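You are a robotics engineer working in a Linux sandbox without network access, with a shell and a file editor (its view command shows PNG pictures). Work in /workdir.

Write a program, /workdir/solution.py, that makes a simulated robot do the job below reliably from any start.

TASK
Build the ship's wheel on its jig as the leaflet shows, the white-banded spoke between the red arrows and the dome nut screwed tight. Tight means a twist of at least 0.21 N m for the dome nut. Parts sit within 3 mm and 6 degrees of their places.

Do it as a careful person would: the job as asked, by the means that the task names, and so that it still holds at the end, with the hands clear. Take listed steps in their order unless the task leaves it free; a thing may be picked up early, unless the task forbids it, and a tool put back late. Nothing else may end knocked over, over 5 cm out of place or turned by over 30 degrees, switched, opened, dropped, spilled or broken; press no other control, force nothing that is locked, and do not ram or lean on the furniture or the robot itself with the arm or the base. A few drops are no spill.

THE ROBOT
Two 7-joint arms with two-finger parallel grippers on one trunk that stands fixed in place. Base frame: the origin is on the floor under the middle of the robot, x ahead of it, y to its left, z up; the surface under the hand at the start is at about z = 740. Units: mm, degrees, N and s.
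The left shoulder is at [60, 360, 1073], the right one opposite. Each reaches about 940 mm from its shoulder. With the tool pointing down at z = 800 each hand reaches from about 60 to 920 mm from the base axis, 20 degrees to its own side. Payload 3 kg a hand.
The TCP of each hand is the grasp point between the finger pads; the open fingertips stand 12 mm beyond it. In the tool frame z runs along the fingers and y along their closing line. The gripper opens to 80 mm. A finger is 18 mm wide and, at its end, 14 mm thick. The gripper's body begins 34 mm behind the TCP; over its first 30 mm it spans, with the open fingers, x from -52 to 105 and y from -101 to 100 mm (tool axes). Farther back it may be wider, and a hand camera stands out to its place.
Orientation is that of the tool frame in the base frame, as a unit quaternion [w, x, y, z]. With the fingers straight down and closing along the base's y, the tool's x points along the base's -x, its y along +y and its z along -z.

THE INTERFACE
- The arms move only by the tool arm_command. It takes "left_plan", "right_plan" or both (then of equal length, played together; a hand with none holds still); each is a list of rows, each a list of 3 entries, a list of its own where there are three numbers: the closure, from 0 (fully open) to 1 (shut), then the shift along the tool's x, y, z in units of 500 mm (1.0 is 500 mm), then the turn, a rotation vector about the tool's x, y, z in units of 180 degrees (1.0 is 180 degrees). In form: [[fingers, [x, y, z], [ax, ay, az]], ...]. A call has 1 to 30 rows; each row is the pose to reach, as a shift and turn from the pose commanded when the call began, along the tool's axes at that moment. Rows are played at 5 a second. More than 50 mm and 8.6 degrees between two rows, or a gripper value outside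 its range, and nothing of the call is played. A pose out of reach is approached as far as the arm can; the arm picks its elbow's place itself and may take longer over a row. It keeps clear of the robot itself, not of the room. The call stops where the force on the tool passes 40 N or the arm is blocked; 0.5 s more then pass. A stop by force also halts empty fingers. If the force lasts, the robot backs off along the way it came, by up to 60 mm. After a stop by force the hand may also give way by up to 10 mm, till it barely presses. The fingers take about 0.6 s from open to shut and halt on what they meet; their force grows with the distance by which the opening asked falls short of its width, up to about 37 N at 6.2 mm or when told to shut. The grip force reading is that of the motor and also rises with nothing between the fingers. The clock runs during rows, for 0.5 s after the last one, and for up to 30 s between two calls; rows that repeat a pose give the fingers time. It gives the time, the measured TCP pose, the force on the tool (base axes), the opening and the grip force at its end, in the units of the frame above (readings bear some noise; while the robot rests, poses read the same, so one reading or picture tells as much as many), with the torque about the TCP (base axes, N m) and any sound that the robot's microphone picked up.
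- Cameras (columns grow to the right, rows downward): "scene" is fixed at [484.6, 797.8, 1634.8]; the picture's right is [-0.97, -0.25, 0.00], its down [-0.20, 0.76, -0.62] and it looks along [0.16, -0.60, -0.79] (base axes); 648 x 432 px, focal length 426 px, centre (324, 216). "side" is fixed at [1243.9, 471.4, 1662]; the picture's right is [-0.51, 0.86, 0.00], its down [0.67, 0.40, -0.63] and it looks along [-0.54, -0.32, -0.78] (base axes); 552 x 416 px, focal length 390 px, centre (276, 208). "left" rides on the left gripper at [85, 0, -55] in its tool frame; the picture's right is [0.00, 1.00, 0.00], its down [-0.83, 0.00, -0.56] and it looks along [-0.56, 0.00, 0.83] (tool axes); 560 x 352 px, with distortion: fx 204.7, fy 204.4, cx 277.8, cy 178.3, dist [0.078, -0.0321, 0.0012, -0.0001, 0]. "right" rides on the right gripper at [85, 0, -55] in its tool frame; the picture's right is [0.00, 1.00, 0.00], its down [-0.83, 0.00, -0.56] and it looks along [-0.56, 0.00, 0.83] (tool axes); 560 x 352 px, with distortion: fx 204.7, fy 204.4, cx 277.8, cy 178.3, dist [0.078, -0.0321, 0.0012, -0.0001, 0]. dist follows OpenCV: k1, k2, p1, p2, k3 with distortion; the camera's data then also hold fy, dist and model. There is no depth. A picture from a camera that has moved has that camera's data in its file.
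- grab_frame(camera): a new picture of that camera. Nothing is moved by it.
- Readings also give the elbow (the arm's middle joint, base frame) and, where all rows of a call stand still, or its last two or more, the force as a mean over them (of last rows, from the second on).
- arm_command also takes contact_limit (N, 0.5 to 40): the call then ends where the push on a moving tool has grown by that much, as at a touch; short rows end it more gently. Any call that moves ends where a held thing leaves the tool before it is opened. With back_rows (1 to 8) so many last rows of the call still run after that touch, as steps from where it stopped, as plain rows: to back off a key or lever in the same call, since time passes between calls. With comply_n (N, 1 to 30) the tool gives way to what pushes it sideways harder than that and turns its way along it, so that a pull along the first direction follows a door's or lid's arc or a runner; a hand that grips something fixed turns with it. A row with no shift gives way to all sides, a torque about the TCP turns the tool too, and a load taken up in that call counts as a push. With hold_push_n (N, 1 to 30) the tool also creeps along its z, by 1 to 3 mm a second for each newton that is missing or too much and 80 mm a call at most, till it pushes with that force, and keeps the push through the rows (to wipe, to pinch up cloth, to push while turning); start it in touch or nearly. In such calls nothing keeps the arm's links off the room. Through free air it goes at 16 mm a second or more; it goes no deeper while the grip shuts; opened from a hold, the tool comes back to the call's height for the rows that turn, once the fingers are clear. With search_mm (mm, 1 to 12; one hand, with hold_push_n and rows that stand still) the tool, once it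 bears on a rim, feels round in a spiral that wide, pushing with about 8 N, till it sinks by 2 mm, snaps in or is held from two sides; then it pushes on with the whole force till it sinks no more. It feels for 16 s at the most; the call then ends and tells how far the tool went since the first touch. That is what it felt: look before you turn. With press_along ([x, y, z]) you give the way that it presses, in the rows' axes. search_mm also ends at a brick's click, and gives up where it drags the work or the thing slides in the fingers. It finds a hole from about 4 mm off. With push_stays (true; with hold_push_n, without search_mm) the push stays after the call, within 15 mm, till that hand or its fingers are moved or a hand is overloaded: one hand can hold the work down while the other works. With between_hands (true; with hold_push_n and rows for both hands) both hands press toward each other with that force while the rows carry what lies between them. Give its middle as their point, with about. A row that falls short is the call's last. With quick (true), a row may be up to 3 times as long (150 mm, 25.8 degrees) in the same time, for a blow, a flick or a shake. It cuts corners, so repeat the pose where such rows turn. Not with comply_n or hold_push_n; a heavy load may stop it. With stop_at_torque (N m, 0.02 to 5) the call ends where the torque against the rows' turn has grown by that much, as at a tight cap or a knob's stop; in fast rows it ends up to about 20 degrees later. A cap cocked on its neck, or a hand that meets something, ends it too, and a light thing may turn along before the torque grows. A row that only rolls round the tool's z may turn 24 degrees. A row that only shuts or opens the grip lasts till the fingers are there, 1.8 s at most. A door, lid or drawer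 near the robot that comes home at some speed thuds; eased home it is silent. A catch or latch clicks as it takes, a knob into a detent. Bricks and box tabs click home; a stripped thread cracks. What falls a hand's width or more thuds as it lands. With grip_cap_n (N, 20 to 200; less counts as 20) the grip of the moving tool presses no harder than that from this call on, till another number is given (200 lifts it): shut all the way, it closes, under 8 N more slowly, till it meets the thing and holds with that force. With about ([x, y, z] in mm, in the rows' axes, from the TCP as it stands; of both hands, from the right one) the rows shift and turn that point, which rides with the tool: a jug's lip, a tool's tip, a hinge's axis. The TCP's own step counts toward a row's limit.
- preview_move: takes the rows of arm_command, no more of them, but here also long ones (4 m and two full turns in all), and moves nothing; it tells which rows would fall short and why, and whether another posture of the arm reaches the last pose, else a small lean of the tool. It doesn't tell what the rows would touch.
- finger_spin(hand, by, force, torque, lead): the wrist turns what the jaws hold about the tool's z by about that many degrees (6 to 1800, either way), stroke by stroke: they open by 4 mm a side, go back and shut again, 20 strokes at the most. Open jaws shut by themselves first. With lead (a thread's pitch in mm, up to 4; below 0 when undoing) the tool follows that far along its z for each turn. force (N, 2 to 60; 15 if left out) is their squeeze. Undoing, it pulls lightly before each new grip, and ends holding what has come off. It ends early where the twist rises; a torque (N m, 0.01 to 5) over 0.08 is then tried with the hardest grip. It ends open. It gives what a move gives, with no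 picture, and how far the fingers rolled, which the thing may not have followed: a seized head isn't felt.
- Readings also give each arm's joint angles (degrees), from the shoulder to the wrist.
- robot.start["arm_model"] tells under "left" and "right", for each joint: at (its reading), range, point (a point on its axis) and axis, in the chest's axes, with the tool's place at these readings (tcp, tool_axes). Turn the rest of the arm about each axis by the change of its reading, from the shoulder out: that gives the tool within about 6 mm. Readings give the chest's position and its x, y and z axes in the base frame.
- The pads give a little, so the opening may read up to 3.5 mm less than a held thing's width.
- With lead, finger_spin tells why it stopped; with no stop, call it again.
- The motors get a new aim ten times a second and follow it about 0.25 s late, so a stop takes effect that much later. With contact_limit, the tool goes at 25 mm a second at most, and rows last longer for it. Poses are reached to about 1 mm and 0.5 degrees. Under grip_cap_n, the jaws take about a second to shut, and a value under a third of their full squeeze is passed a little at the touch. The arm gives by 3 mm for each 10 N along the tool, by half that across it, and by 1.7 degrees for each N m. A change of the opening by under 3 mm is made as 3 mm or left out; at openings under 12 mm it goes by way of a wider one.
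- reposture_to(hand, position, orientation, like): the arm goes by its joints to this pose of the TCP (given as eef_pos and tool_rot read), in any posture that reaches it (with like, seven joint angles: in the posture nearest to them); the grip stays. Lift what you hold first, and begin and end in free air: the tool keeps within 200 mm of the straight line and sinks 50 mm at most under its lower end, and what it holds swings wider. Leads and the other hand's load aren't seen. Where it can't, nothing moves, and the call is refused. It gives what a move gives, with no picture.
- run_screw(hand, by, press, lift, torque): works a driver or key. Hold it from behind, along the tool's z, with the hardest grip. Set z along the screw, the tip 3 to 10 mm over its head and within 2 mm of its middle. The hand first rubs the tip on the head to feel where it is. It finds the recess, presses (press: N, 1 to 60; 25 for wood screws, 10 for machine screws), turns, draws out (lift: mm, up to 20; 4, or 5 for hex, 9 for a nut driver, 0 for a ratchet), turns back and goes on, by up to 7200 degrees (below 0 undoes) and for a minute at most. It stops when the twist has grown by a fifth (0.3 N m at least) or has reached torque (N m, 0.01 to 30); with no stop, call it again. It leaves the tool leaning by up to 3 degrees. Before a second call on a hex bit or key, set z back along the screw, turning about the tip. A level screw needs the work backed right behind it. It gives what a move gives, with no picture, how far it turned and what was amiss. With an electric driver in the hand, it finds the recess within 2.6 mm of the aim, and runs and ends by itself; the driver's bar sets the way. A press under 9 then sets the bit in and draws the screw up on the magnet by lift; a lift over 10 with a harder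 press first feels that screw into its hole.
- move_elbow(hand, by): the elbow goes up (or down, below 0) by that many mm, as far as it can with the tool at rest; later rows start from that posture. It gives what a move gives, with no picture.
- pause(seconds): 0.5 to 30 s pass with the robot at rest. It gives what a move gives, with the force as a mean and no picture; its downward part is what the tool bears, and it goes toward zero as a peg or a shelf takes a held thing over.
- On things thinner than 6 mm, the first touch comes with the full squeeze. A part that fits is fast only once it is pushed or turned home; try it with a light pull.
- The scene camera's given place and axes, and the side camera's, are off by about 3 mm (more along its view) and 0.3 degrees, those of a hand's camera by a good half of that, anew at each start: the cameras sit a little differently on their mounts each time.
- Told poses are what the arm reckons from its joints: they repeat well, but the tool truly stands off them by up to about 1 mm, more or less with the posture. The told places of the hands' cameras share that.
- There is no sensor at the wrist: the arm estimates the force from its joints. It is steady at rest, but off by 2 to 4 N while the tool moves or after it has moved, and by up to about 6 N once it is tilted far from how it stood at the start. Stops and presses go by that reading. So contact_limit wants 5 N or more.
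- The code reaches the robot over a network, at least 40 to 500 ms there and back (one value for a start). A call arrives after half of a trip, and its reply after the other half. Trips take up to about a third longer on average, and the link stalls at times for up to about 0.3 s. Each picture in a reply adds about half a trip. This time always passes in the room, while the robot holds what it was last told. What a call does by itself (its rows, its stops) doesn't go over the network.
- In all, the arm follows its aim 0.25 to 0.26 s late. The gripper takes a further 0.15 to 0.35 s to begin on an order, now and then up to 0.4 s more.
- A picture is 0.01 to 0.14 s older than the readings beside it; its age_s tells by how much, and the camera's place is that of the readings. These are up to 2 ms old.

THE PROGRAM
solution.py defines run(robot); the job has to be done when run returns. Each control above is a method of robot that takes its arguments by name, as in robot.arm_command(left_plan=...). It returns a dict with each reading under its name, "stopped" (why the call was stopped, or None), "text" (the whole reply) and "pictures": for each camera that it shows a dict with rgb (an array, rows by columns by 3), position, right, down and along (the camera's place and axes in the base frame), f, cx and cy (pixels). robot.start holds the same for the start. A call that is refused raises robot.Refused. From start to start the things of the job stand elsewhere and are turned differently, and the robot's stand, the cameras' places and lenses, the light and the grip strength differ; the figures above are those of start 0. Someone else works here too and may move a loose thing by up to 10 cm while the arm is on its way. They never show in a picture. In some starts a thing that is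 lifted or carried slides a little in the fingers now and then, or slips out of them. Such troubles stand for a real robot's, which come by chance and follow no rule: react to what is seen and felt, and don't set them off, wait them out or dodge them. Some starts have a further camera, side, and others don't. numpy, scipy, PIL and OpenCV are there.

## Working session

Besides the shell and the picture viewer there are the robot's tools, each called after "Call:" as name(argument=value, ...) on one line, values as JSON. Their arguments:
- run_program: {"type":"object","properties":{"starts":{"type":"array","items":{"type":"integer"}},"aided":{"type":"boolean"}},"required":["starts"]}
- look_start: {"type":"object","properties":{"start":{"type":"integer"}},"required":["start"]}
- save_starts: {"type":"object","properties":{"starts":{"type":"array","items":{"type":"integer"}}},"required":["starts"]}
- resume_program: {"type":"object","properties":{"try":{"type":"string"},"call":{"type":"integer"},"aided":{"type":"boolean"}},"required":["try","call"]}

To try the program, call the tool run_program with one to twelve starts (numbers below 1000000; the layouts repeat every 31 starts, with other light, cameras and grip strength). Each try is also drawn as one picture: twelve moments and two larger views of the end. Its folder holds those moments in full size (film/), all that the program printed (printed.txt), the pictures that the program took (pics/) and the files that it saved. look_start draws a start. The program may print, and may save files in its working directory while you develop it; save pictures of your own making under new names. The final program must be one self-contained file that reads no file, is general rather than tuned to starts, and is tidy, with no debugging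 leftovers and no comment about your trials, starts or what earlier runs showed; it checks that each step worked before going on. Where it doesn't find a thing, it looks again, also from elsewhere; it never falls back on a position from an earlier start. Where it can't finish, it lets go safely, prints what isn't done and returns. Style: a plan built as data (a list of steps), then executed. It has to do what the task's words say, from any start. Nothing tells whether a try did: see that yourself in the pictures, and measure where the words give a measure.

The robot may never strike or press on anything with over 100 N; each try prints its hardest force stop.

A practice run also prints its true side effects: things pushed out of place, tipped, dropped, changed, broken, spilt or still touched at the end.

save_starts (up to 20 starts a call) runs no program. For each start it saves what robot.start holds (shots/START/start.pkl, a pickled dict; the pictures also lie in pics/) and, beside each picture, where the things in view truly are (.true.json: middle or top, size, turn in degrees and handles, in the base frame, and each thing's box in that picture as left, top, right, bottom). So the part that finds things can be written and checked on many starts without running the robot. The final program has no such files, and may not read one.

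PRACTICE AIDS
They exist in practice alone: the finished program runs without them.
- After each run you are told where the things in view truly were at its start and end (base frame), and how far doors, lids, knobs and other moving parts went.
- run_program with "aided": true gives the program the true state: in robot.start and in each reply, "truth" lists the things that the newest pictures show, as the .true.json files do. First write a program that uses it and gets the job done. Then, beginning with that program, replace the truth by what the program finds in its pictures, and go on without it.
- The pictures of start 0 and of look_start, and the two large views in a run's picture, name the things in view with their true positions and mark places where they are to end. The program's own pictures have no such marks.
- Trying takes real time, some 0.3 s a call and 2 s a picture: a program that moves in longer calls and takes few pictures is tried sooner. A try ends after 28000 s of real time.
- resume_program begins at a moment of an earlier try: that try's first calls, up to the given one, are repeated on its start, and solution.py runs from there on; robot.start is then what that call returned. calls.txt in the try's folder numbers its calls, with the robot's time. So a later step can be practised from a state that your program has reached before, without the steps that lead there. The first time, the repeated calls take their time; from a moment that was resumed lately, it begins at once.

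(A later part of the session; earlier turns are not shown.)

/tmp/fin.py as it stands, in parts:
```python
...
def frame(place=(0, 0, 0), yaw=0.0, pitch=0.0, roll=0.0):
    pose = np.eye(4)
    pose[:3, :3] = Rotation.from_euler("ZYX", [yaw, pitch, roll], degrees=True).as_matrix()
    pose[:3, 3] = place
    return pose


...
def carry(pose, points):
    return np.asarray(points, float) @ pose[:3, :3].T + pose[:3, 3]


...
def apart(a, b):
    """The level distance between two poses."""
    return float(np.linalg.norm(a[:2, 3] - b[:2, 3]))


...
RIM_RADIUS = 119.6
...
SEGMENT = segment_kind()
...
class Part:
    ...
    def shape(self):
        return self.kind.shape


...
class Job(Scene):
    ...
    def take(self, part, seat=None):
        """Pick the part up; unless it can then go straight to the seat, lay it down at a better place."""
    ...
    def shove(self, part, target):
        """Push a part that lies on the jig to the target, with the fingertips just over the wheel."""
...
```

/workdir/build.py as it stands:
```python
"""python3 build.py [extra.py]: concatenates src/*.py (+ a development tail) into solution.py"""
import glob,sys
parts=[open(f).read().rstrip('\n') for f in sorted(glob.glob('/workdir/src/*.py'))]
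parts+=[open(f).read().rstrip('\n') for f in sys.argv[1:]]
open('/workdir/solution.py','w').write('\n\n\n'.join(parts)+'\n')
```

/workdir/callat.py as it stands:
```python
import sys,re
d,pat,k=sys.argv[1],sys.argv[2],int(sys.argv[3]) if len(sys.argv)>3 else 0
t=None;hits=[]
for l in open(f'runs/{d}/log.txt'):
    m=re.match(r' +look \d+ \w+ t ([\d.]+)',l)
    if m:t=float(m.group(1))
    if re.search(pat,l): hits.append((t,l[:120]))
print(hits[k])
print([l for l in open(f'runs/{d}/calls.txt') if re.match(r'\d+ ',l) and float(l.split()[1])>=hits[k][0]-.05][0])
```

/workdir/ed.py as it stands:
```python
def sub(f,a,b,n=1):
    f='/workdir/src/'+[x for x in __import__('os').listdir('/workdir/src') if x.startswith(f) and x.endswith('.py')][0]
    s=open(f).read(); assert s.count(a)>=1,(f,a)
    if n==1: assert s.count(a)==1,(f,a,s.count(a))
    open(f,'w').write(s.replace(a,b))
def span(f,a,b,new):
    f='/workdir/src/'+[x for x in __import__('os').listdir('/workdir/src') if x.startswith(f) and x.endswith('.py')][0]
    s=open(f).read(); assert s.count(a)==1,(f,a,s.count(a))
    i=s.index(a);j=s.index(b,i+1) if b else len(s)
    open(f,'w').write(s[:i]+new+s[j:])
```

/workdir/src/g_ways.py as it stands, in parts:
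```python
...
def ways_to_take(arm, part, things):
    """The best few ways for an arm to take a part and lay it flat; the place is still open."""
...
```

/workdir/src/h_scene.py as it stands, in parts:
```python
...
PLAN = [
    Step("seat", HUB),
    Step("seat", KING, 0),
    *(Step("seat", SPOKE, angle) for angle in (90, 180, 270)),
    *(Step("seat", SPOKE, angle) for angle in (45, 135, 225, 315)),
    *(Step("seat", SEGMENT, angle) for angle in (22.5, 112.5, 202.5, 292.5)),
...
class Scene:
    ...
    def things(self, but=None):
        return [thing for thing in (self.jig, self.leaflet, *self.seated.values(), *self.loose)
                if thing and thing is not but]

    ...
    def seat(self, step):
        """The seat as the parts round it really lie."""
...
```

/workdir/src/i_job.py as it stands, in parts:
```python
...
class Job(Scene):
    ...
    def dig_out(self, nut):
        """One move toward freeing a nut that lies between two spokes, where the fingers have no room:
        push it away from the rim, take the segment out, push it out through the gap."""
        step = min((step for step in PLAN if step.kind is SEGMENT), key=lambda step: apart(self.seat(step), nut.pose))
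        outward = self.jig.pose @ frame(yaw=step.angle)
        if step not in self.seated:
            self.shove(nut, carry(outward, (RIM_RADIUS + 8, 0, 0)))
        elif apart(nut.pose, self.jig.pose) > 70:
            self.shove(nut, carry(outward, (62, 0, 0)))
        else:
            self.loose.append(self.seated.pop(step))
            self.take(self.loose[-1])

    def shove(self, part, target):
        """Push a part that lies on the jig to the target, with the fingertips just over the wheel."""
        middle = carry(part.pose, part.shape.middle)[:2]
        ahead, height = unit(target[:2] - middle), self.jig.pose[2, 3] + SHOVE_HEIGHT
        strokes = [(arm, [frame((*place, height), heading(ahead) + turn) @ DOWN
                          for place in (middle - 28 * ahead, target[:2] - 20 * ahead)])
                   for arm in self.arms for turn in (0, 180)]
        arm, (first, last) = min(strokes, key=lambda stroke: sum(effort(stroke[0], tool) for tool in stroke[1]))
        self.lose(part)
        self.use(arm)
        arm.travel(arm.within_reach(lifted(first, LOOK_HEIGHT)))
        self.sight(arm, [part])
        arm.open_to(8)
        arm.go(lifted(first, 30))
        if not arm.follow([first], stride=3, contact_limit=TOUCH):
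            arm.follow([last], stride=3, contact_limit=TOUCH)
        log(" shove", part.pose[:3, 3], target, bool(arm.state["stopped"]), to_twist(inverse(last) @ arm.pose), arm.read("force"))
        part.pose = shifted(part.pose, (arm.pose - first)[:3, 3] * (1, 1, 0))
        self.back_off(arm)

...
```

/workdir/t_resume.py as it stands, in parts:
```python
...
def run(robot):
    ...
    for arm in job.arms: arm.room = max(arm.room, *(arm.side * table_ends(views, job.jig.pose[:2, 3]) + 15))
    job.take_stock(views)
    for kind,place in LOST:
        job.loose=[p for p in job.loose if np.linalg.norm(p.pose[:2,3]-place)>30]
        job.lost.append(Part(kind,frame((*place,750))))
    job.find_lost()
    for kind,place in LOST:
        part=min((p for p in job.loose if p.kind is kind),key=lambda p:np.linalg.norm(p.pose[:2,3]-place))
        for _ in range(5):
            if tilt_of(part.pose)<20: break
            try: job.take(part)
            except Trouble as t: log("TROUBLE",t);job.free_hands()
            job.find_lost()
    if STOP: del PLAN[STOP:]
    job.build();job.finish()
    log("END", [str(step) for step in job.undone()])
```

Call:
run_program(starts=[19,20,4,30,9,26])

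```text
start 19: the program ran to its end; ended at 1901 s after 966 calls; force stops 0; side effects: none; picture: runs/037_start19/film.png
truly, at the start (base frame, mm): wheel hub middle [610.0, -167.0, 758.0], turned -14.0 degrees; wheel spoke middle [531.0, 342.0, 751.0], turned 93.0 degrees; rim segment middle [316.0, -227.0, 750.0], turned 4.0 degrees; wheel spoke middle [396.0, 331.0, 751.0], turned -93.0 degrees; rim segment middle [350.0, -347.0, 750.0], turned -134.0 degrees; king spoke middle [439.0, 364.0, 751.0], turned 90.0 degrees; rim segment middle [371.0, -249.0, 750.0], turned -6.0 degrees; wheel spoke middle [616.0, 319.0, 751.0], turned 91.0 degrees; rim segment middle [432.0, -498.0, 750.0], turned 31.0 degrees; wheel spoke middle [302.0, 282.0, 751.0], turned -85.0 degrees; rim segment middle [432.0, -214.0, 750.0], turned -11.0 degrees; wheel spoke middle [481.0, 350.0, 751.0], turned -88.0 degrees; rim segment middle [441.0, -336.0, 750.0], turned 3.0 degrees; wheel spoke middle [576.0, 346.0, 751.0], turned -90.0 degrees; rim segment middle [507.0, -217.0, 750.0], turned 21.0 degrees; wheel spoke middle [348.0, 364.0, 751.0], turned 90.0 degrees
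truly, at the end (base frame, mm): wheel hub middle [485.0, 20.0, 770.0], turned 0.0 degrees; wheel spoke middle [486.0, 124.0, 763.0], turned 90.0 degrees; rim segment middle [530.0, -88.0, 762.0], turned -68.0 degrees; wheel spoke middle [559.0, 93.0, 763.0], turned 45.0 degrees; rim segment middle [441.0, -87.0, 762.0], turned -112.0 degrees; king spoke middle [588.0, 20.0, 763.0], turned 0.0 degrees; rim segment middle [593.0, -25.0, 762.0], turned -22.0 degrees; wheel spoke middle [558.0, -53.0, 763.0], turned -45.0 degrees; rim segment middle [377.0, 64.0, 762.0], turned 157.0 degrees; wheel spoke middle [486.0, -83.0, 763.0], turned -90.0 degrees; rim segment middle [593.0, 64.0, 762.0], turned 23.0 degrees; wheel spoke middle [381.0, 20.0, 763.0], turned -180.0 degrees; rim segment middle [377.0, -25.0, 762.0], turned -158.0 degrees; wheel spoke middle [412.0, -53.0, 763.0], turned -135.0 degrees; rim segment middle [441.0, 128.0, 762.0], turned 112.0 degrees; wheel spoke middle [412.0, 93.0, 763.0], turned 135.0 degrees
seat the spoke at 180 degrees: forced drop
seat the spoke at 45 degrees: the fingers did not get hold of the spoke
seat the spoke at 45 degrees: forced drop
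seat the spoke at 45 degrees: forced drop
seat the spoke at 135 degrees: forced drop
seat the spoke at 135 degrees: forced drop
seat the spoke at 135 degrees: the spoke is not seen in its place
seat the spoke at 225 degrees: forced drop
seat the spoke at 225 degrees: forced drop
seat the segment at 22.5 degrees: the segment slipped out of the fingers
seat the segment at 22.5 degrees: forced drop
seat the cap: the cap slipped out of the fingers
seat the cap: forced drop
start the dome nut: forced drop
not done: start the dome nut
not done: tighten the dome nut
not done: check the wheel

start 20: the program ran to its end; ended at 1825 s after 716 calls; force stops 0; side effects: none; picture: runs/037_start20/film.png
truly, at the start (base frame, mm): wheel hub middle [723.0, -161.0, 758.0], turned 178.0 degrees; wheel spoke middle [677.0, 370.0, 751.0], turned 91.0 degrees; rim segment middle [448.0, -139.0, 750.0], turned 2.0 degrees; wheel spoke middle [541.0, 380.0, 751.0], turned -90.0 degrees; rim segment middle [563.0, -442.0, 750.0], turned 67.0 degrees; king spoke middle [589.0, 414.0, 751.0], turned 90.0 degrees; rim segment middle [452.0, -426.0, 750.0], turned 15.0 degrees; wheel spoke middle [825.0, 341.0, 751.0], turned -103.0 degrees; rim segment middle [471.0, -272.0, 750.0], turned -104.0 degrees; wheel spoke middle [445.0, 363.0, 751.0], turned -85.0 degrees; rim segment middle [822.0, -55.0, 750.0], turned -180.0 degrees; wheel spoke middle [635.0, 374.0, 751.0], turned -89.0 degrees; rim segment middle [571.0, -294.0, 750.0], turned 30.0 degrees; wheel spoke middle [749.0, 351.0, 751.0], turned -94.0 degrees; rim segment middle [606.0, -175.0, 750.0], turned -153.0 degrees; wheel spoke middle [497.0, 430.0, 751.0], turned 86.0 degrees
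truly, at the end (base frame, mm): wheel hub middle [635.0, 70.0, 770.0], turned -180.0 degrees; wheel spoke middle [635.0, 173.0, 763.0], turned 90.0 degrees; rim segment middle [679.0, 178.0, 762.0], turned 67.0 degrees; wheel spoke middle [532.0, 69.0, 763.0], turned 180.0 degrees; rim segment middle [527.0, 25.0, 762.0], turned -157.0 degrees; king spoke middle [738.0, 70.0, 763.0], turned 0.0 degrees; rim segment middle [743.0, 25.0, 762.0], turned -22.0 degrees; wheel spoke middle [562.0, 142.0, 763.0], turned 135.0 degrees; rim segment middle [679.0, -39.0, 762.0], turned -68.0 degrees; wheel spoke middle [708.0, -4.0, 763.0], turned -45.0 degrees; rim segment middle [590.0, -39.0, 762.0], turned -113.0 degrees; wheel spoke middle [635.0, -34.0, 763.0], turned -90.0 degrees; rim segment middle [590.0, 177.0, 762.0], turned 113.0 degrees; wheel spoke middle [562.0, -3.0, 763.0], turned -135.0 degrees; rim segment middle [743.0, 114.0, 762.0], turned 23.0 degrees; wheel spoke middle [708.0, 143.0, 763.0], turned 45.0 degrees
seat the hub: forced drop
seat the white-banded spoke at 0 degrees: forced drop
seat the spoke at 90 degrees: forced drop
seat the spoke at 90 degrees: forced drop
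seat the spoke at 270 degrees: forced drop
seat the spoke at 270 degrees: forced drop
seat the spoke at 45 degrees: forced drop
seat the segment at 22.5 degrees: forced drop
seat the segment at 112.5 degrees: forced drop
seat the segment at 112.5 degrees: forced drop
seat the segment at 247.5 degrees: the fingers did not get hold of the segment

start 4: the program ran to its end; ended at 1947 s after 848 calls; force stops 0; side effects: none; picture: runs/037_start4/film.png
truly, at the start (base frame, mm): wheel hub middle [842.0, -160.0, 758.0], turned -33.0 degrees; wheel spoke middle [730.0, 414.0, 751.0], turned 90.0 degrees; rim segment middle [504.0, -160.0, 750.0], turned -166.0 degrees; wheel spoke middle [589.0, 420.0, 751.0], turned -92.0 degrees; rim segment middle [505.0, -269.0, 750.0], turned 14.0 degrees; king spoke middle [636.0, 450.0, 751.0], turned 89.0 degrees; rim segment middle [618.0, -158.0, 750.0], turned 168.0 degrees; wheel spoke middle [867.0, 338.0, 751.0], turned 74.0 degrees; rim segment middle [575.0, -322.0, 750.0], turned 177.0 degrees; wheel spoke middle [487.0, 353.0, 751.0], turned -96.0 degrees; rim segment middle [655.0, -293.0, 750.0], turned -53.0 degrees; wheel spoke middle [686.0, 371.0, 751.0], turned -90.0 degrees; rim segment middle [690.0, -417.0, 750.0], turned -142.0 degrees; wheel spoke middle [791.0, 311.0, 751.0], turned -95.0 degrees; rim segment middle [684.0, -161.0, 750.0], turned -13.0 degrees; wheel spoke middle [542.0, 413.0, 751.0], turned 89.0 degrees
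truly, at the end (base frame, mm): wheel hub middle [685.0, 70.0, 770.0], turned 0.0 degrees; wheel spoke middle [684.0, 173.0, 763.0], turned 90.0 degrees; rim segment middle [793.0, 115.0, 762.0], turned 23.0 degrees; wheel spoke middle [612.0, -4.0, 763.0], turned -135.0 degrees; rim segment middle [577.0, 115.0, 762.0], turned 157.0 degrees; king spoke middle [788.0, 70.0, 763.0], turned 0.0 degrees; rim segment middle [640.0, 178.0, 762.0], turned 113.0 degrees; wheel spoke middle [757.0, -3.0, 763.0], turned -45.0 degrees; rim segment middle [577.0, 25.0, 762.0], turned -157.0 degrees; wheel spoke middle [685.0, -34.0, 763.0], turned -90.0 degrees; rim segment middle [729.0, -38.0, 762.0], turned -67.0 degrees; wheel spoke middle [581.0, 70.0, 763.0], turned -180.0 degrees; rim segment middle [640.0, -39.0, 762.0], turned -112.0 degrees; wheel spoke middle [612.0, 143.0, 763.0], turned 135.0 degrees; rim segment middle [792.0, 25.0, 762.0], turned -23.0 degrees; wheel spoke middle [758.0, 144.0, 763.0], turned 45.0 degrees
seat the hub: forced drop
seat the hub: forced drop
seat the white-banded spoke at 0 degrees: forced drop
seat the white-banded spoke at 0 degrees: forced drop
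seat the spoke at 270 degrees: forced drop
seat the spoke at 270 degrees: forced drop
seat the spoke at 45 degrees: forced drop
seat the spoke at 135 degrees: forced drop
seat the spoke at 135 degrees: forced drop
seat the spoke at 315 degrees: forced drop
seat the segment at 112.5 degrees: forced drop
seat the segment at 112.5 degrees: forced drop
seat the segment at 67.5 degrees: forced drop
seat the segment at 67.5 degrees: forced drop
seat the cap: the cap slipped out of the fingers
start the dome nut: forced drop
start the dome nut: forced drop

start 30: the program ran to its end; ended at 1121 s after 534 calls; force stops 0; side effects: none; picture: runs/037_start30/film.png
truly, at the start (base frame, mm): wheel hub middle [708.0, -92.0, 758.0], turned 114.0 degrees; wheel spoke middle [625.0, 430.0, 751.0], turned 88.0 degrees; rim segment middle [400.0, -157.0, 750.0], turned 12.0 degrees; wheel spoke middle [493.0, 436.0, 751.0], turned -90.0 degrees; rim segment middle [406.0, -300.0, 750.0], turned -4.0 degrees; king spoke middle [537.0, 463.0, 751.0], turned 94.0 degrees; rim segment middle [471.0, -122.0, 750.0], turned 2.0 degrees; wheel spoke middle [759.0, 438.0, 751.0], turned 85.0 degrees; rim segment middle [512.0, -265.0, 750.0], turned -6.0 degrees; wheel spoke middle [389.0, 433.0, 751.0], turned -88.0 degrees; rim segment middle [533.0, -133.0, 750.0], turned 10.0 degrees; wheel spoke middle [584.0, 436.0, 751.0], turned -90.0 degrees; rim segment middle [611.0, -381.0, 750.0], turned -68.0 degrees; wheel spoke middle [689.0, 378.0, 751.0], turned -102.0 degrees; rim segment middle [606.0, -156.0, 750.0], turned 158.0 degrees; wheel spoke middle [452.0, 416.0, 751.0], turned 88.0 degrees
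truly, at the end (base frame, mm): wheel hub middle [585.0, 120.0, 770.0], turned 90.0 degrees; wheel spoke middle [584.0, 224.0, 763.0], turned 90.0 degrees; rim segment middle [540.0, 229.0, 762.0], turned 113.0 degrees; wheel spoke middle [512.0, 194.0, 763.0], turned 135.0 degrees; rim segment middle [539.0, 12.0, 762.0], turned -113.0 degrees; king spoke middle [688.0, 120.0, 763.0], turned 0.0 degrees; rim segment middle [693.0, 165.0, 762.0], turned 23.0 degrees; wheel spoke middle [658.0, 193.0, 763.0], turned 45.0 degrees; rim segment middle [693.0, 74.0, 762.0], turned -23.0 degrees; wheel spoke middle [511.0, 47.0, 763.0], turned -135.0 degrees; rim segment middle [629.0, 229.0, 762.0], turned 67.0 degrees; wheel spoke middle [584.0, 16.0, 763.0], turned -90.0 degrees; rim segment middle [629.0, 12.0, 762.0], turned -68.0 degrees; wheel spoke middle [482.0, 120.0, 763.0], turned 180.0 degrees; rim segment middle [477.0, 166.0, 762.0], turned 158.0 degrees; wheel spoke middle [658.0, 47.0, 763.0], turned -45.0 degrees
seat the spoke at 90 degrees: forced drop
seat the spoke at 90 degrees: forced drop
seat the spoke at 270 degrees: the fingers did not get hold of the spoke
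seat the spoke at 45 degrees: forced drop
seat the segment at 202.5 degrees: forced drop

start 9: the program ran to its end; ended at 1285 s after 626 calls; force stops 0; side effects: none; picture: runs/037_start9/film.png
truly, at the start (base frame, mm): wheel hub middle [676.0, -97.0, 758.0], turned 0.0 degrees; wheel spoke middle [626.0, 447.0, 751.0], turned 90.0 degrees; rim segment middle [382.0, -57.0, 750.0], turned -64.0 degrees; wheel spoke middle [493.0, 436.0, 751.0], turned -90.0 degrees; rim segment middle [398.0, -323.0, 750.0], turned 36.0 degrees; king spoke middle [534.0, 491.0, 751.0], turned 88.0 degrees; rim segment middle [450.0, -154.0, 750.0], turned 38.0 degrees; wheel spoke middle [800.0, 408.0, 751.0], turned 97.0 degrees; rim segment middle [471.0, -273.0, 750.0], turned 0.0 degrees; wheel spoke middle [386.0, 467.0, 751.0], turned -88.0 degrees; rim segment middle [521.0, -133.0, 750.0], turned 1.0 degrees; wheel spoke middle [579.0, 458.0, 751.0], turned -92.0 degrees; rim segment middle [501.0, -372.0, 750.0], turned -72.0 degrees; wheel spoke middle [677.0, 427.0, 751.0], turned -85.0 degrees; rim segment middle [588.0, -164.0, 750.0], turned -15.0 degrees; wheel spoke middle [432.0, 462.0, 751.0], turned 92.0 degrees
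truly, at the end (base frame, mm): wheel hub middle [585.0, 120.0, 770.0], turned 0.0 degrees; wheel spoke middle [658.0, 194.0, 763.0], turned 45.0 degrees; rim segment middle [477.0, 165.0, 762.0], turned 157.0 degrees; wheel spoke middle [482.0, 120.0, 763.0], turned -180.0 degrees; rim segment middle [477.0, 75.0, 762.0], turned -157.0 degrees; king spoke middle [688.0, 120.0, 763.0], turned 0.0 degrees; rim segment middle [540.0, 228.0, 762.0], turned 113.0 degrees; wheel spoke middle [585.0, 224.0, 763.0], turned 90.0 degrees; rim segment middle [693.0, 75.0, 762.0], turned -23.0 degrees; wheel spoke middle [512.0, 193.0, 763.0], turned 135.0 degrees; rim segment middle [629.0, 228.0, 762.0], turned 68.0 degrees; wheel spoke middle [512.0, 46.0, 763.0], turned -135.0 degrees; rim segment middle [630.0, 13.0, 762.0], turned -68.0 degrees; wheel spoke middle [586.0, 18.0, 763.0], turned -90.0 degrees; rim segment middle [693.0, 166.0, 762.0], turned 23.0 degrees; wheel spoke middle [658.0, 47.0, 763.0], turned -45.0 degrees
seat the white-banded spoke at 0 degrees: forced drop
seat the spoke at 180 degrees: forced drop
seat the segment at 292.5 degrees: forced drop
seat the segment at 67.5 degrees: forced drop
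seat the segment at 247.5 degrees: forced drop
seat the segment at 337.5 degrees: forced drop

start 26: the program ran to its end; ended at 1748 s after 749 calls; force stops 0; side effects: none; picture: runs/037_start26/film.png
truly, at the start (base frame, mm): wheel hub middle [724.0, -128.0, 758.0], turned -5.0 degrees; wheel spoke middle [736.0, 476.0, 751.0], turned 89.0 degrees; rim segment middle [490.0, -111.0, 750.0], turned 6.0 degrees; wheel spoke middle [590.0, 420.0, 751.0], turned -89.0 degrees; rim segment middle [508.0, -269.0, 750.0], turned -58.0 degrees; king spoke middle [640.0, 501.0, 751.0], turned 88.0 degrees; rim segment middle [552.0, -164.0, 750.0], turned -6.0 degrees; wheel spoke middle [853.0, 481.0, 751.0], turned 94.0 degrees; rim segment middle [628.0, -381.0, 750.0], turned -80.0 degrees; wheel spoke middle [498.0, 390.0, 751.0], turned -92.0 degrees; rim segment middle [628.0, -92.0, 750.0], turned -19.0 degrees; wheel spoke middle [688.0, 418.0, 751.0], turned -87.0 degrees; rim segment middle [825.0, -175.0, 750.0], turned 166.0 degrees; wheel spoke middle [776.0, 439.0, 751.0], turned -90.0 degrees; rim segment middle [617.0, -298.0, 750.0], turned 122.0 degrees; wheel spoke middle [547.0, 430.0, 751.0], turned 89.0 degrees
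truly, at the end (base frame, mm): wheel hub middle [685.0, 120.0, 770.0], turned 0.0 degrees; wheel spoke middle [612.0, 193.0, 763.0], turned 135.0 degrees; rim segment middle [729.0, 228.0, 762.0], turned 68.0 degrees; wheel spoke middle [612.0, 47.0, 763.0], turned -135.0 degrees; rim segment middle [640.0, 228.0, 762.0], turned 113.0 degrees; king spoke middle [788.0, 120.0, 763.0], turned 0.0 degrees; rim segment middle [792.0, 166.0, 762.0], turned 23.0 degrees; wheel spoke middle [758.0, 47.0, 763.0], turned -45.0 degrees; rim segment middle [729.0, 11.0, 762.0], turned -68.0 degrees; wheel spoke middle [582.0, 120.0, 763.0], turned -180.0 degrees; rim segment middle [577.0, 164.0, 762.0], turned 158.0 degrees; wheel spoke middle [684.0, 16.0, 763.0], turned -90.0 degrees; rim segment middle [577.0, 75.0, 762.0], turned -158.0 degrees; wheel spoke middle [758.0, 193.0, 763.0], turned 45.0 degrees; rim segment middle [793.0, 76.0, 762.0], turned -23.0 degrees; wheel spoke middle [685.0, 223.0, 763.0], turned 90.0 degrees
seat the hub: forced drop
seat the white-banded spoke at 0 degrees: forced drop
seat the spoke at 225 degrees: forced drop
seat the spoke at 225 degrees: forced drop
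seat the spoke at 315 degrees: forced drop
seat the spoke at 315 degrees: forced drop
seat the segment at 112.5 degrees: forced drop
seat the segment at 157.5 degrees: forced drop
seat the segment at 157.5 degrees: forced drop
seat the cap: forced drop
seat the cap: forced drop
```

```bash
cd /workdir; ./R 037; for d in runs/037*; do echo $d $(grep -h "^room right" $d/log.txt | tr '\n' ' ') $(grep -h "elbow" $d/log.txt | tail -1); done
```

```text
== 037_start19 |s180 + drop(r119,z52) ?spo(364,74,763 t0 0.88) |s45 !fingers did not get hold of the spoke + ?spo(319,320,751 t0 0.75) + drop(r233,z29) ?spo(476,272,751 t0 0.90) + drop(r219,z32) ?spo(518,250,751 t0 0.89) |s135 + drop(r119,z52) ?spo(410,171,760 t10 0.88) + drop(r155,z39) ?spo(406,173,756 t22 0.90) relayl25 + ?spo(578,220,751 t0 0.89) !spoke is not seen in its place + ?spo(401,102,763 t0 0.88) |s225 relayl7 + drop(r307,z29) ?spo(574,329,751 t0 0.82) relayl7 + ?spo(558,299,751 t0 0.80) + drop(r236,z42) ?spo(511,282,751 t0 0.90) |g22.5 !SLIP + drop(r292,z28) ?seg(366,-254,750 t0 0.90) + drop(r210,z29) ?seg(383,-231,750 t0 0.92) |g202.5 slid |g67.5 B |cap !SLIP + drop(r282,z19) ?cap(559,-311,740 t0 0.83) + drop(r0,z61) ?cap(531,-48,772 t4 0.90) |nut + drop(r50,z64) ?dom(447,-45,770 t114 0.88) + ?dom(452,-42,770 t114 0.84) + ?dom(452,-42,770 t114 0.81) + ?dom(452,-42,770 t114 0.83) + ?dom(452,-42,770 t114 0.84) + ?dom(452,-42,770 t114 0.84) + ?dom(452,-42,770 t114 0.83) + ?dom(452,-42,770 t114 0.84) + ?dom(452,-42,770 t113 0.82) + ?dom(452,-42,770 t113 0.83) + ?dom(452,-42,770 t114 0.83) + ?dom(452,-42,770 t114 0.82) + ?dom(452,-42,770 t114 0.84) + ?dom(452,-42,770 t114 0.85) + ?dom(452,-42,770 t114 0.85) + ?dom(452,-42,770 t114 0.85) + ?dom(452,-42,770 t114 0.83) + ?dom(452,-42,770 t114 0.83) + ?dom(452,-42,770 t114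 0.83) END ['start the dome nut', 'tighten the dome nut', 'check the wheel']
== 037_start20 |hub + drop(r90,z27) ?hub(696,-86,749 t13 0.84) |s0 + drop(r161,z37) ?whi(611,299,762 t15 0.88) relayl29 + ?whi(581,399,751 t0 0.88) |s90 + drop(r137,z53) ?spo(708,258,754 t76 0.92) relayl59 + drop(r181,z35) ?spo(694,257,754 t68 0.92) relayl56 + ?spo(482,240,751 t0 0.90) |s270 + drop(r79,z69) ?spo(580,36,771 t67 0.92) relayl43 + drop(r235,z35) ?spo(538,214,756 t44 0.91) relayl29 + ?spo(521,296,751 t0 0.92) |s45 + drop(r119,z53) ?spo(682,219,761 t89 0.90) relayl51 + ?spo(638,344,751 t0 0.91) |g22.5 + drop(r124,z43) ?seg(547,-100,750 t0 0.89) |g112.5 + drop(r107,z43) ?seg(505,12,762 t0 0.90) + drop(r90,z43) ?seg(516,32,762 t0 0.94) relayl14 + ?seg(500,260,750 t0 0.90) |g247.5 !fingers did not get hold of the segment + ?seg(819,-56,750 t0 0.92) |nut F1.3 |check END []
== 037_start26 |hub + drop(r0,z59) ?hub(697,49,752 t0 0.89) |s0 + drop(r182,z36) ?whi(736,306,753 t81 0.86) relayl107 + ?whi(689,-108,750 t89 0.87) relayr82 + ?whi(617,-177,751 t0 0.90) |s225 relayl4 + drop(r231,z19) ?dom(554,-27,740 t0 0.87) relayl4 + drop(r231,z18) ?dom(554,-27,740 t0 0.87) relayl4 + ?dom(539,-59,740 t0 0.88) |s315 relayl27 + drop(r348,z29) ?spo(802,454,752 t90 0.88) relayl161 + drop(r341,z31) ?spo(727,449,751 t89 0.85) relayl64 + ?spo(720,438,751 t0 0.87) |g112.5 + drop(r169,z43) ?seg(595,-57,750 t0 0.86) B B B B |g157.5 + drop(r249,z36) ?seg(567,-164,750 t0 0.90) + drop(r119,z43) ?seg(519,87,765 t27 0.88) relayr24 + ?seg(559,-120,750 t0 0.87) B |cap + drop(r180,z33) ?cap(637,-118,740 t0 0.90) + drop(r160,z33) ?cap(635,-112,740 t0 0.89) |nut F0.2 |check END []
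== 037_start30 |s90 + drop(r201,z32) ?spo(653,363,753 t97 0.86) relayl65 + ?spo(543,438,751 t0 0.88) + drop(r212,z29) ?spo(683,326,751 t0 0.88) |s270 !fingers did not get hold of the spoke + ?spo(416,323,751 t0 0.84) |s45 + drop(r316,z29) ?spo(543,438,751 t0 0.85) |s225 relayl27 + ?spo(559,419,751 t0 0.90) |g202.5 + drop(r279,z30) ?seg(490,-169,750 t0 0.90) |g157.5 B |check END []
== 037_start4 |hub + drop(r23,z64) ?hub(741,-19,760 t11 0.85) + drop(r85,z27) ?hub(736,-17,760 t10 0.85) |s0 + drop(r213,z30) ?whi(618,328,751 t0 0.86) relayl22 + drop(r249,z31) ?whi(618,328,751 t0 0.84) |s270 relayr1 + ?seg(681,-179,750 t0 0.92) + drop(r106,z52) ?spo(756,17,771 t66 0.91) relayl45 + drop(r137,z40) ?spo(751,145,763 t90 0.92) relayl158 + ?spo(699,359,751 t89 0.86) |s45 + drop(r119,z52) ?spo(683,161,781 t20 0.88) relayl16 + ?spo(579,279,751 t0 0.92) |s135 relayl27 + drop(r276,z38) ?spo(869,353,751 t0 0.78) relayl56 + drop(r290,z32) ?spo(694,382,751 t0 0.87) |s315 relayl34 + drop(r232,z38) ?spo(816,271,753 t3 0.89) |g112.5 + drop(r291,z28) ?seg(512,-246,750 t0 0.93) + drop(r104,z43) ?seg(624,-93,750 t0 0.93) relayr38 + ?seg(540,-119,750 t0 0.94) |g67.5 + drop(r92,z43) ?seg(638,140,774 t20 0.88) relayl20 + ?seg(658,302,750 t0 0.93) + drop(r229,z29) ?seg(726,303,750 t0 0.89) B slid |cap !SLIP + drop(r411,z19) ?cap(715,-342,740 t0 0.87) |nut + drop(r148,z32) ?dom(521,-54,740 t0 0.86) + drop(r130,z33) ?dom(525,-42,740 t0 0.90) F0.3 |check END []
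== 037_start9 |s0 + drop(r274,z31) ?whi(539,450,751 t0 0.86) MOVED spoke ?spo(574,381,751 t0 0.89) |s90 relayl1 + ?spo(579,420,751 t0 0.89) |s180 + drop(r181,z35) ?spo(434,273,751 t0 0.92) |s315 B |g292.5 + drop(r119,z43) ?seg(612,-68,750 t0 0.90) relayr43 + ?seg(661,-120,750 t0 0.86) MOVED spoke ?spo(585,2,763 t0 0.90) |g67.5 + drop(r222,z42) ?seg(525,-132,750 t0 0.90) |g247.5 + drop(r272,z29) ?seg(553,-192,750 t0 0.92) B B B B B B B |g337.5 + drop(r134,z43) ?seg(673,-18,766 t25 0.89) relayr16 + ?seg(580,-120,750 t0 0.90) |nut F0.8 |check END []
runs/037_start19 room right 645.4795236578732 elbow 531 arm_command [ 242. -422. 1337.] [ 434. -498. 756.]
runs/037_start20 room right 595.1477779289875 elbow 537 arm_command [ 267. -392. 1324.] [ 564. -440. 787.]
runs/037_start26 room right 545.0 elbow 488 reposture_to [ 242. -366. 1344.] [ 627. -382. 880.]
runs/037_start30 room right 545.2154452435806 elbow 380 reposture_to [ 233. -368. 1350.] [ 612. -382. 880.]
runs/037_start4 room right 595.0011959881518 elbow 694 arm_command [ 321. -388. 1268.] [ 688. -417. 787.]
runs/037_start9 room right 545.0 elbow 298 reposture_to [ 95. -369. 1398.] [ 401. -319. 880.]
```

```bash
cd /workdir; sed -n '/^STEP start the dome/,$p' runs/037_start19/log.txt | grep -v -E "^ *(cmd|swing|look|elbow|lie|rough|recheck|sight)" | cut -c1-170 | head -30; python3 callat.py runs/037_start19 "search dome" 0; ls runs/037_start19/pics | tail -5
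```

```text
STEP start the dome nut
 way left 11 final [ 309.23 -149.72] lean 0 [121.  23. -17.] [128.  26. -21.]
 inspect [-1.28  1.61 -0.01  0.    0.   -0.89] 0.8
 way left 10 final [ 307.7  -148.34] lean 0 [121.  23. -17.] [128.  26. -21.]
 down None [-0.11 -0.32 -0.41 -0.17  0.15 -0.32] [-1.9, -0.2, -1.5] 34.9
 gap 27.5 26.2
FORCED dome nut 8 12
TROUBLE forced drop
STEP start the dome nut
DROPPED dome nut [469.57 -28.88 816.     0.08   0.08  25.99] jig [-16.01 -48.29  64.  ]
 search dome nut [469.57 -28.88] [447.37 -45.13 770.37  42.6  113.08  48.93] 0.88
 way None
 shove [447.37 -45.14 770.39] [461.92 -37.93 752.  ] False [ 0.45  0.07 -0.26  0.02  0.03 -0.1 ] [-0.5, -0.5, 0.5]
STEP start the dome nut
 search dome nut [455.43 -36.1 ] [452.08 -42.17 770.45 -30.56 111.05  19.53] 0.84
 way None
 shove [452.07 -42.16 770.45] [461.92 -37.93 752.  ] False [-0.52 -0.24 -0.34  0.1  -0.1   0.03] [0.1, 1.1, -0.7]
STEP start the dome nut
 search dome nut [449.43 -51.3 ] [452.16 -42.79 770.72 -28.72 111.39  18.47] 0.81
 way None
 shove [452.15 -42.79 770.71] [461.92 -37.93 752.  ] False [-0.13 -0.27 -0.28 -0.17 -0.14  0.17] [-0.4, 0.8, -0.7]
STEP start the dome nut
 search dome nut [446.24 -49.84] [452.21 -42.89 770.66  31.82 118.19  54.69] 0.83
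 way None
 shove [452.2  -42.89 770.65] [461.92 -37.93 752.  ] False [-0.39  0.19 -0.15 -0.17  0.16  0.18] [-0.3, -0.1, -0.2]
STEP start the dome nut
 search dome nut [445.7  -48.94] [452.15 -42.91 770.43 -29.29 111.11  18.25] 0.84
 way None
 shove [452.16 -42.91 770.42] [461.92 -37.93 752.  ] False [ 0.31 -0.03 -0.18 -0.12  0.02 -0.1 ] [1.0, 0.7, 0.2]
STEP start the dome nut
988_right.png
990_right.json
990_right.png
993_right.json
993_right.pngTraceback (most recent call last):
  File "/workdir/callat.py", line 4, in <module>
    for l in open(f'runs/{d}/log.txt'):
             ~~~~^^^^^^^^^^^^^^^^^^^^^
FileNotFoundError: [Errno 2] No such file or directory: 'runs/runs/037_start19/log.txt'
```

```bash
cd /workdir; cat callat.py; python3 callat.py 037_start19 "search dome" 0;  python3 callat.py 037_start19 "search dome" 1; python3 - <<'E'
from PIL import Image
import glob
fs=sorted(glob.glob('/workdir/runs/037_start19/pics/*_right.png'),key=lambda f:int(f.split('/')[-1].split('_')[0]))[-8:-4]
m=Image.new('RGB',(1680,1056))
for k,f in enumerate(fs): m.paste(Image.open(f).resize((840,528),Image.LANCZOS),(k%2*840,k//2*528))
m.save('/workdir/v/a.png')
E
```

```text
import sys,re
d,pat,k=sys.argv[1],sys.argv[2],int(sys.argv[3]) if len(sys.argv)>3 else 0
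t=None;hits=[]
for l in open(f'runs/{d}/log.txt'):
    m=re.match(r' +look \d+ \w+ t ([\d.]+)',l)
    if m:t=float(m.group(1))
    if re.search(pat,l): hits.append((t,l[:120]))
print(hits[k])
print([l for l in open(f'runs/{d}/calls.txt') if re.match(r'\d+ ',l) and float(l.split()[1])>=hits[k][0]-.05][0])
(1247.8, ' search dome nut [469.57 -28.88] [447.37 -45.13 770.37  42.6  113.08  48.93] 0.88\n')
666 1247.8 s reposture_to

(1282.8, ' search dome nut [455.43 -36.1 ] [452.08 -42.17 770.45 -30.56 111.05  19.53] 0.84\n')
682 1282.8 s reposture_to
```

View /workdir/v/a.png

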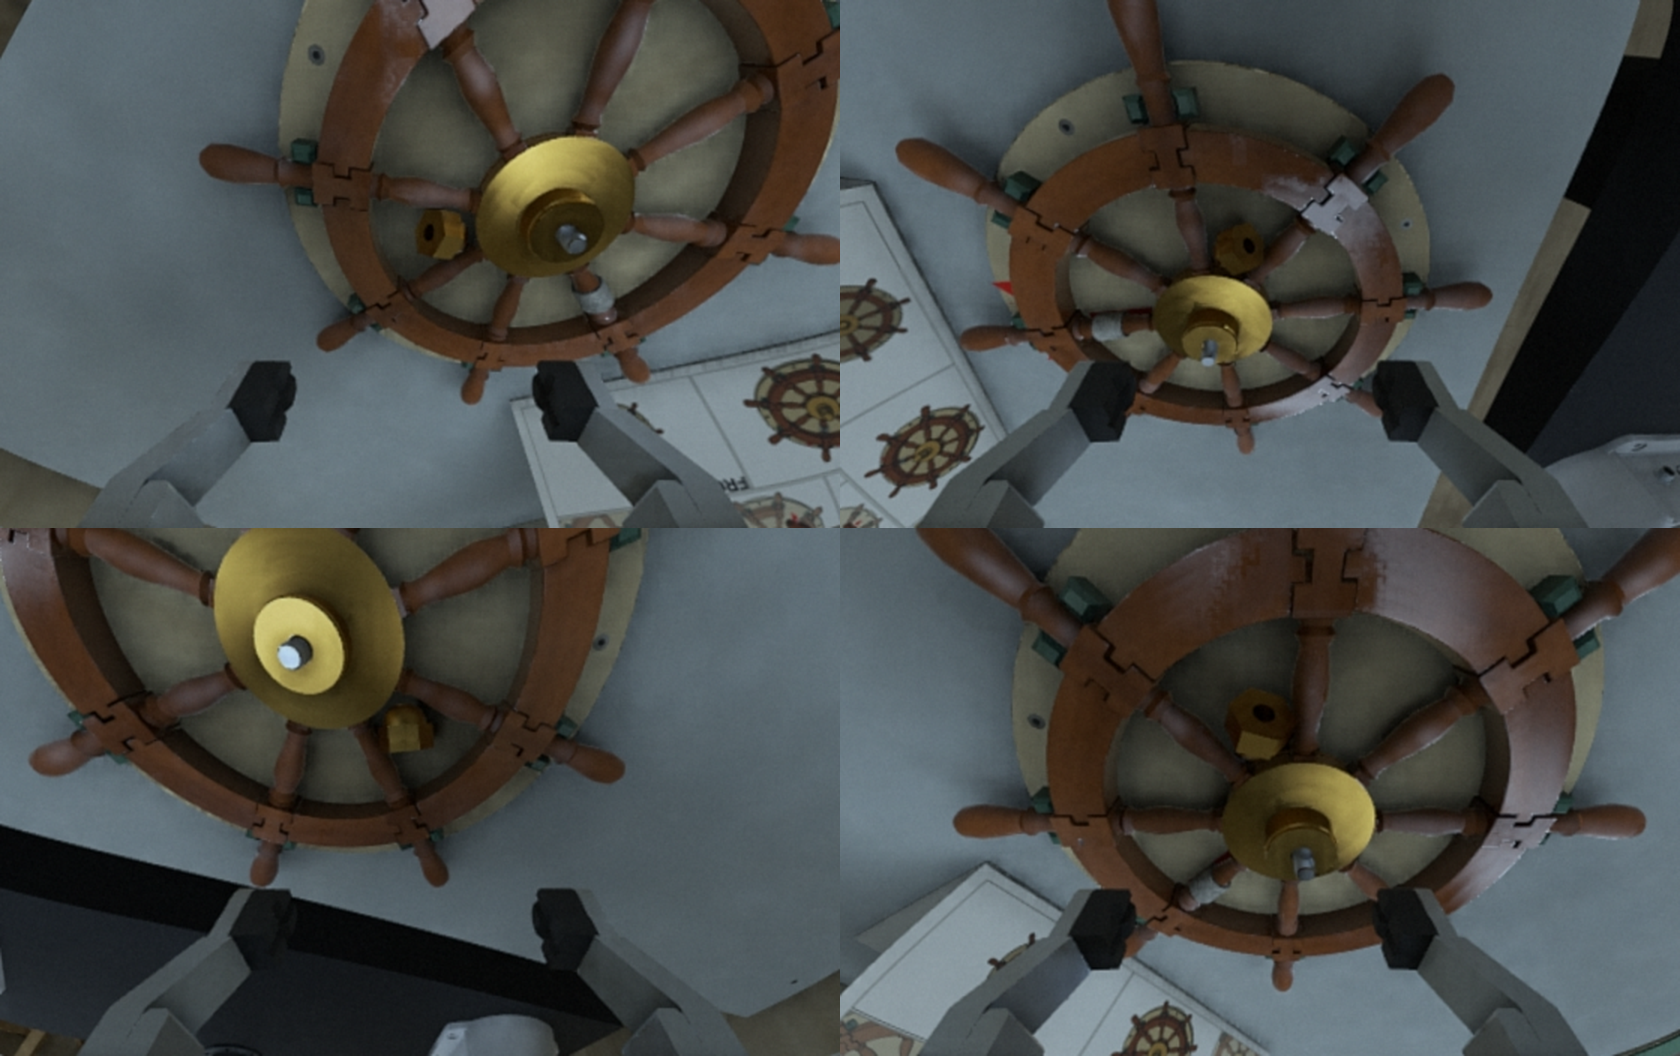

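```bash
cd /workdir; python3 - <<'E'
from ed import *
span('i','        step = min((step for step in PLAN if step.kind is SEGMENT)','    def shove(','''        middle = nut.pose @ frame(nut.shape.middle)
        step = min((step for step in PLAN if step.kind is SEGMENT), key=lambda step: apart(self.seat(step), middle))
        outward, segment = self.jig.pose @ frame(yaw=step.angle), self.seated.get(step)
        if segment is None:
            self.shove(nut, carry(outward, (RIM_RADIUS + 8, 0, 0)))
        elif any(ways_to_take(arm, segment, self.things(segment)) for arm in self.arms):
            self.loose.append(self.seated.pop(step))
            self.take(segment)
        else:
            self.shove(nut, carry(outward, (62, 0, 0)))

''')
E
sed -e 's/%JIG%/(485,20)/' -e 's/%N%/19/' -e 's/%LOST%/[(NUT,(447,-45))]/' -e 's/%STOP%/0/' -e 's/for _ in range(5)/for _ in range(0)/' t_resume.py > /tmp/t.py; python3 build.py devtail.py /tmp/t.py
```

```text
(no output)
```

Call:
resume_program(try="037_start19", call=666)

```text
start 19: the program ran to its end; ended at 1756 s after 169 calls; force stops 0; side effects: none; picture: runs/038_start19/film.png
truly, at the start (base frame, mm): wheel hub middle [610.0, -167.0, 758.0], turned -14.0 degrees; wheel spoke middle [531.0, 342.0, 751.0], turned 93.0 degrees; rim segment middle [316.0, -227.0, 750.0], turned 4.0 degrees; wheel spoke middle [396.0, 331.0, 751.0], turned -93.0 degrees; rim segment middle [350.0, -347.0, 750.0], turned -134.0 degrees; king spoke middle [439.0, 364.0, 751.0], turned 90.0 degrees; rim segment middle [371.0, -249.0, 750.0], turned -6.0 degrees; wheel spoke middle [616.0, 319.0, 751.0], turned 91.0 degrees; rim segment middle [432.0, -498.0, 750.0], turned 31.0 degrees; wheel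 spoke middle [302.0, 282.0, 751.0], turned -85.0 degrees; rim segment middle [432.0, -214.0, 750.0], turned -11.0 degrees; wheel spoke middle [481.0, 350.0, 751.0], turned -88.0 degrees; rim segment middle [441.0, -336.0, 750.0], turned 3.0 degrees; wheel spoke middle [576.0, 346.0, 751.0], turned -90.0 degrees; rim segment middle [507.0, -217.0, 750.0], turned 21.0 degrees; wheel spoke middle [348.0, 364.0, 751.0], turned 90.0 degrees
truly, at the end (base frame, mm): wheel hub middle [485.0, 20.0, 770.0], turned 0.0 degrees; wheel spoke middle [486.0, 124.0, 763.0], turned 90.0 degrees; rim segment middle [530.0, -88.0, 762.0], turned -68.0 degrees; wheel spoke middle [559.0, 93.0, 763.0], turned 45.0 degrees; rim segment middle [441.0, -88.0, 762.0], turned -112.0 degrees; king spoke middle [588.0, 20.0, 763.0], turned 0.0 degrees; rim segment middle [593.0, -25.0, 762.0], turned -22.0 degrees; wheel spoke middle [558.0, -53.0, 763.0], turned -45.0 degrees; rim segment middle [377.0, 64.0, 762.0], turned 157.0 degrees; wheel spoke middle [485.0, -83.0, 763.0], turned -90.0 degrees; rim segment middle [593.0, 64.0, 762.0], turned 23.0 degrees; wheel spoke middle [381.0, 20.0, 763.0], turned -180.0 degrees; rim segment middle [377.0, -25.0, 762.0], turned -158.0 degrees; wheel spoke middle [411.0, -53.0, 763.0], turned -135.0 degrees; rim segment middle [441.0, 128.0, 762.0], turned 112.0 degrees; wheel spoke middle [412.0, 93.0, 763.0], turned 135.0 degrees
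start the dome nut: the segment slipped out of the fingers
```

```bash
cd /workdir; ./R 038; ./L 038 stock 200 | grep -v -E "sight|lie |rough|recheck|elbow" | head -70
```

```text
== 038_start19 missing {'dome nut': 1} ?dom(447,-44,770 t114 0.85) |nut relayr9 !SLIP |g247.5 drop(r250,z14) ?seg(560,-219,750 t0 0.89) + ?dom(424,-101,765 t90 0.85) relayr52 + ?dom(462,-262,740 t0 0.86) |nut relayr15 + ?dom(482,-259,740 t0 0.86) F0.8 |check END []
stock [] missing {'dome nut': 1}
 search dome nut [447. -45.] [447.39 -44.89 770.4  -17.94 113.2   10.81] 0.85
STEP start the dome nut
 way None
 way right 4 ('relay', array([ 540., -220.]), 0, array([  -0.,   -0.,    5., -127., -127.,   -0.]), 25.7) [439.97 -91.22] lean 0 [ 142.   14. -122.] [ 135.   16. -141.]
 inspect [-1.22 -0.85 -0.31  0.    0.    0.21] 0.89
 way right 9 ('relay', array([ 560., -220.]), 0, array([  -1.,  -13.,    5., -134., -120.,   -0.]), 25.7) [439.65 -89.77] lean 0 [ 143.   13. -115.] [ 133.   17. -135.]
 down None [ 0.55  0.21 -0.31  0.11 -0.03  0.02] [-0.2, 1.1, -0.3] 32.3
 gap 26.2 26.4
 path 13 [807, 786, 786, 786, 786]
TROUBLE the segment slipped out of the fingers
STEP seat the segment at 247.5 degrees
DROPPED segment [ 560.23 -219.75  766.73   -0.01   -0.19 -112.24] jig [  74.08 -239.41   14.73]
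 search segment [ 560.23 -219.75] [ 560.43 -219.62  750.     -0.     -0.   -112.11] 0.89
 way None
 shove [447.37 -44.9  770.41] [436.93 -98.62 752.  ] False [-0.16  0.11 -0.08  0.06  0.14  0.16] [1.2, 1.0, -0.3]
STEP seat the segment at 247.5 degrees
 search dome nut [ 422.44 -109.53] [ 424.93 -101.48  765.94  -18.18   89.18   18.29] 0.85
 way right 51 ('relay', array([ 460., -260.]), 24, array([ -9.,   0.,   9., 143.,   0., 110.]), 32) [ 424.93 -101.48] lean 15 [ 134.   37. -170.] [146.  21. -63.]
 inspect [-0.45  0.1   0.24 -0.    0.   -0.34] 0.86
 way right 52 ('relay', array([ 460., -260.]), 24, array([ -9.,   0.,   9., 143.,   0., 110.]), 32) [ 425.12 -101.28] lean 15 [ 133.   37. -170.] [146.  21. -63.]
 down None [-0.05 -0.26 -0.4   0.26 -0.09  0.03] [-1.6, 0.7, -1.9] 39.0
 gap 31.4 25.9
 path 18 [798, 798, 803, 804, 794, 792]
  lower STOP [-0.55  0.05  2.38  0.11  0.04 -0.05] [-0.6, -0.2, 1.4]
STEP seat the segment at 247.5 degrees
 search dome nut [ 460.23 -260.4 ] [ 462.03 -262.28  740.      0.      0.     -7.43] 0.86
 way right 3 final [ 560.69 -219.4 ] lean 0 [ 131.   18. -142.] [ 142.   14. -122.]
 inspect [ 1.5  -0.82 -0.74  0.    0.   -0.01] 0.92
 way right 3 final [ 559.37 -220.48] lean 0 [ 131.   18. -142.] [ 142.   14. -122.]
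 down None [-0.18 -0.01 -0.24 -0.    0.   -0.14] [0.1, 0.9, -0.7] 32.6
 gap 25.9 25.6
 path 10 [786, 797, 799, 800]
  held [ 0.58  0.09  0.56 -0.07  0.11 -0.31] 0.85 [] 
   refresh spoke [-0.74  0.44  0.29] 0.8
  lower  [-0.27 -0.16  0.13  0.06  0.24  0.01] [-1.1, -1.2, -0.7]
 confirm [-0.62 -0.89 -1.45 -0.46 -0.45  0.73] 0.88
   refresh segment [-0.17  0.93 -0.04] 0.87
   refresh spoke [-0.03 -0.19 -0.27] 0.88
   refresh spoke [ 0.07 -0.07  0.07] 0.88
 nominal [-0.8   0.03  0.69]
STEP start the dome nut
 way right 15 ('relay', array([ 480., -260.]), 0, array([  -0.,   -0.,   18., -127.,  127.,    0.]), 27.7) [ 462.04 -262.25] lean 0 [151.   7. -69.] [148.   9. -69.]
 inspect [-1.58 -0.91  0.4   0.    0.    0.41] 0.91
 way right 15 ('relay', array([ 480., -260.]), 0, array([  -0.,   -0.,   18., -127.,  127.,    0.]), 27.7) [ 460.35 -262.95] lean 0 [151.   7. -69.] [148.   9. -40.]
 down None [ 0.34 -0.09  0.5  -0.    0.   -0.03] [1.2, 1.6, 0.3] 34.6
 gap 27.5 26.3
 path 7 [789, 789, 789]
  lower  [-0.04  0.11  0.4   0.1  -0.05  0.23] [0.7, 0.5, 0.0]
STEP start the dome nut
 search dome nut [ 480.03 -259.88] [ 482.2  -259.15  740.      0.      0.     22.91] 0.86
 way right 2 final [ 482.2  -259.16] lean 0 [147.   9. -39.] [122.  29. -48.]
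 inspect [-1.74  0.54  0.3   0.    0.    0.15] 0.9
 way right 2 final [ 480.39 -259.33] lean 0 [147.   9. -40.] [122.  29. -48.]
 down None [-0.43 -0.19  0.1  -0.15  0.05  0.14] [0.2, 0.5, 0.6] 34.2
 gap 27.5 25.8
 path 14 [786, 795, 799, 799, 831]
  held [-1.47 -0.93  0.56 -0.84  0.79  0.07] 0.9 [] 
  lower STOP [-0.06 -0.5   4.88  0.06 -0.03  0.  ] [-1.3, 0.8, 0.0]
  feel ['the right tool went since the first touch: [-0.1, -0.1, -0.2]', 'stopped in row 2 (right hand): it sank and bears again, or is held from two sides; the commanded pose is now the measured one'
  FELT 0.8
 spin ['t: 1592.4', 'fingers rolled: 720.0', 'strokes: 5'] [485.7   20.47 813.25] 42.6
 confirm [-0.77 -0.6   5.81 -1.16  0.97  0.01] 0.74
 nominal [-0.77 -0.6   0.  ]
STEP tighten the dome nut
 inspect [1.53 0.38 0.34 0.   0.   0.2 ] 0.86
 down None [-0.52 -0.3  -0.15 -0.24  0.08  0.03] [-0.8, 0.2, -0.5] 34.2
 spin ['t: 1675.1', 'fingers rolled: 1080.0', 'strokes: 7'] [485.1  19.6 810.4] 42.6
 spin ['t: 1719.4', 'fingers rolled: 364.0', 'strokes: 5', 'stopped: the twist at the wrist rose to the torque asked for'] [485.1  20.  809.2] 43.5
 spin ['t: 1731.6', 'fingers rolled: 1.0', 'strokes: 2', 'stopped: the twist at the wrist rose to the torque asked for'] [485.1  19.6 809. ] 43.8
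```

```bash
cd /workdir; python3 build.py devtail.py
```

```text
(no output)
```

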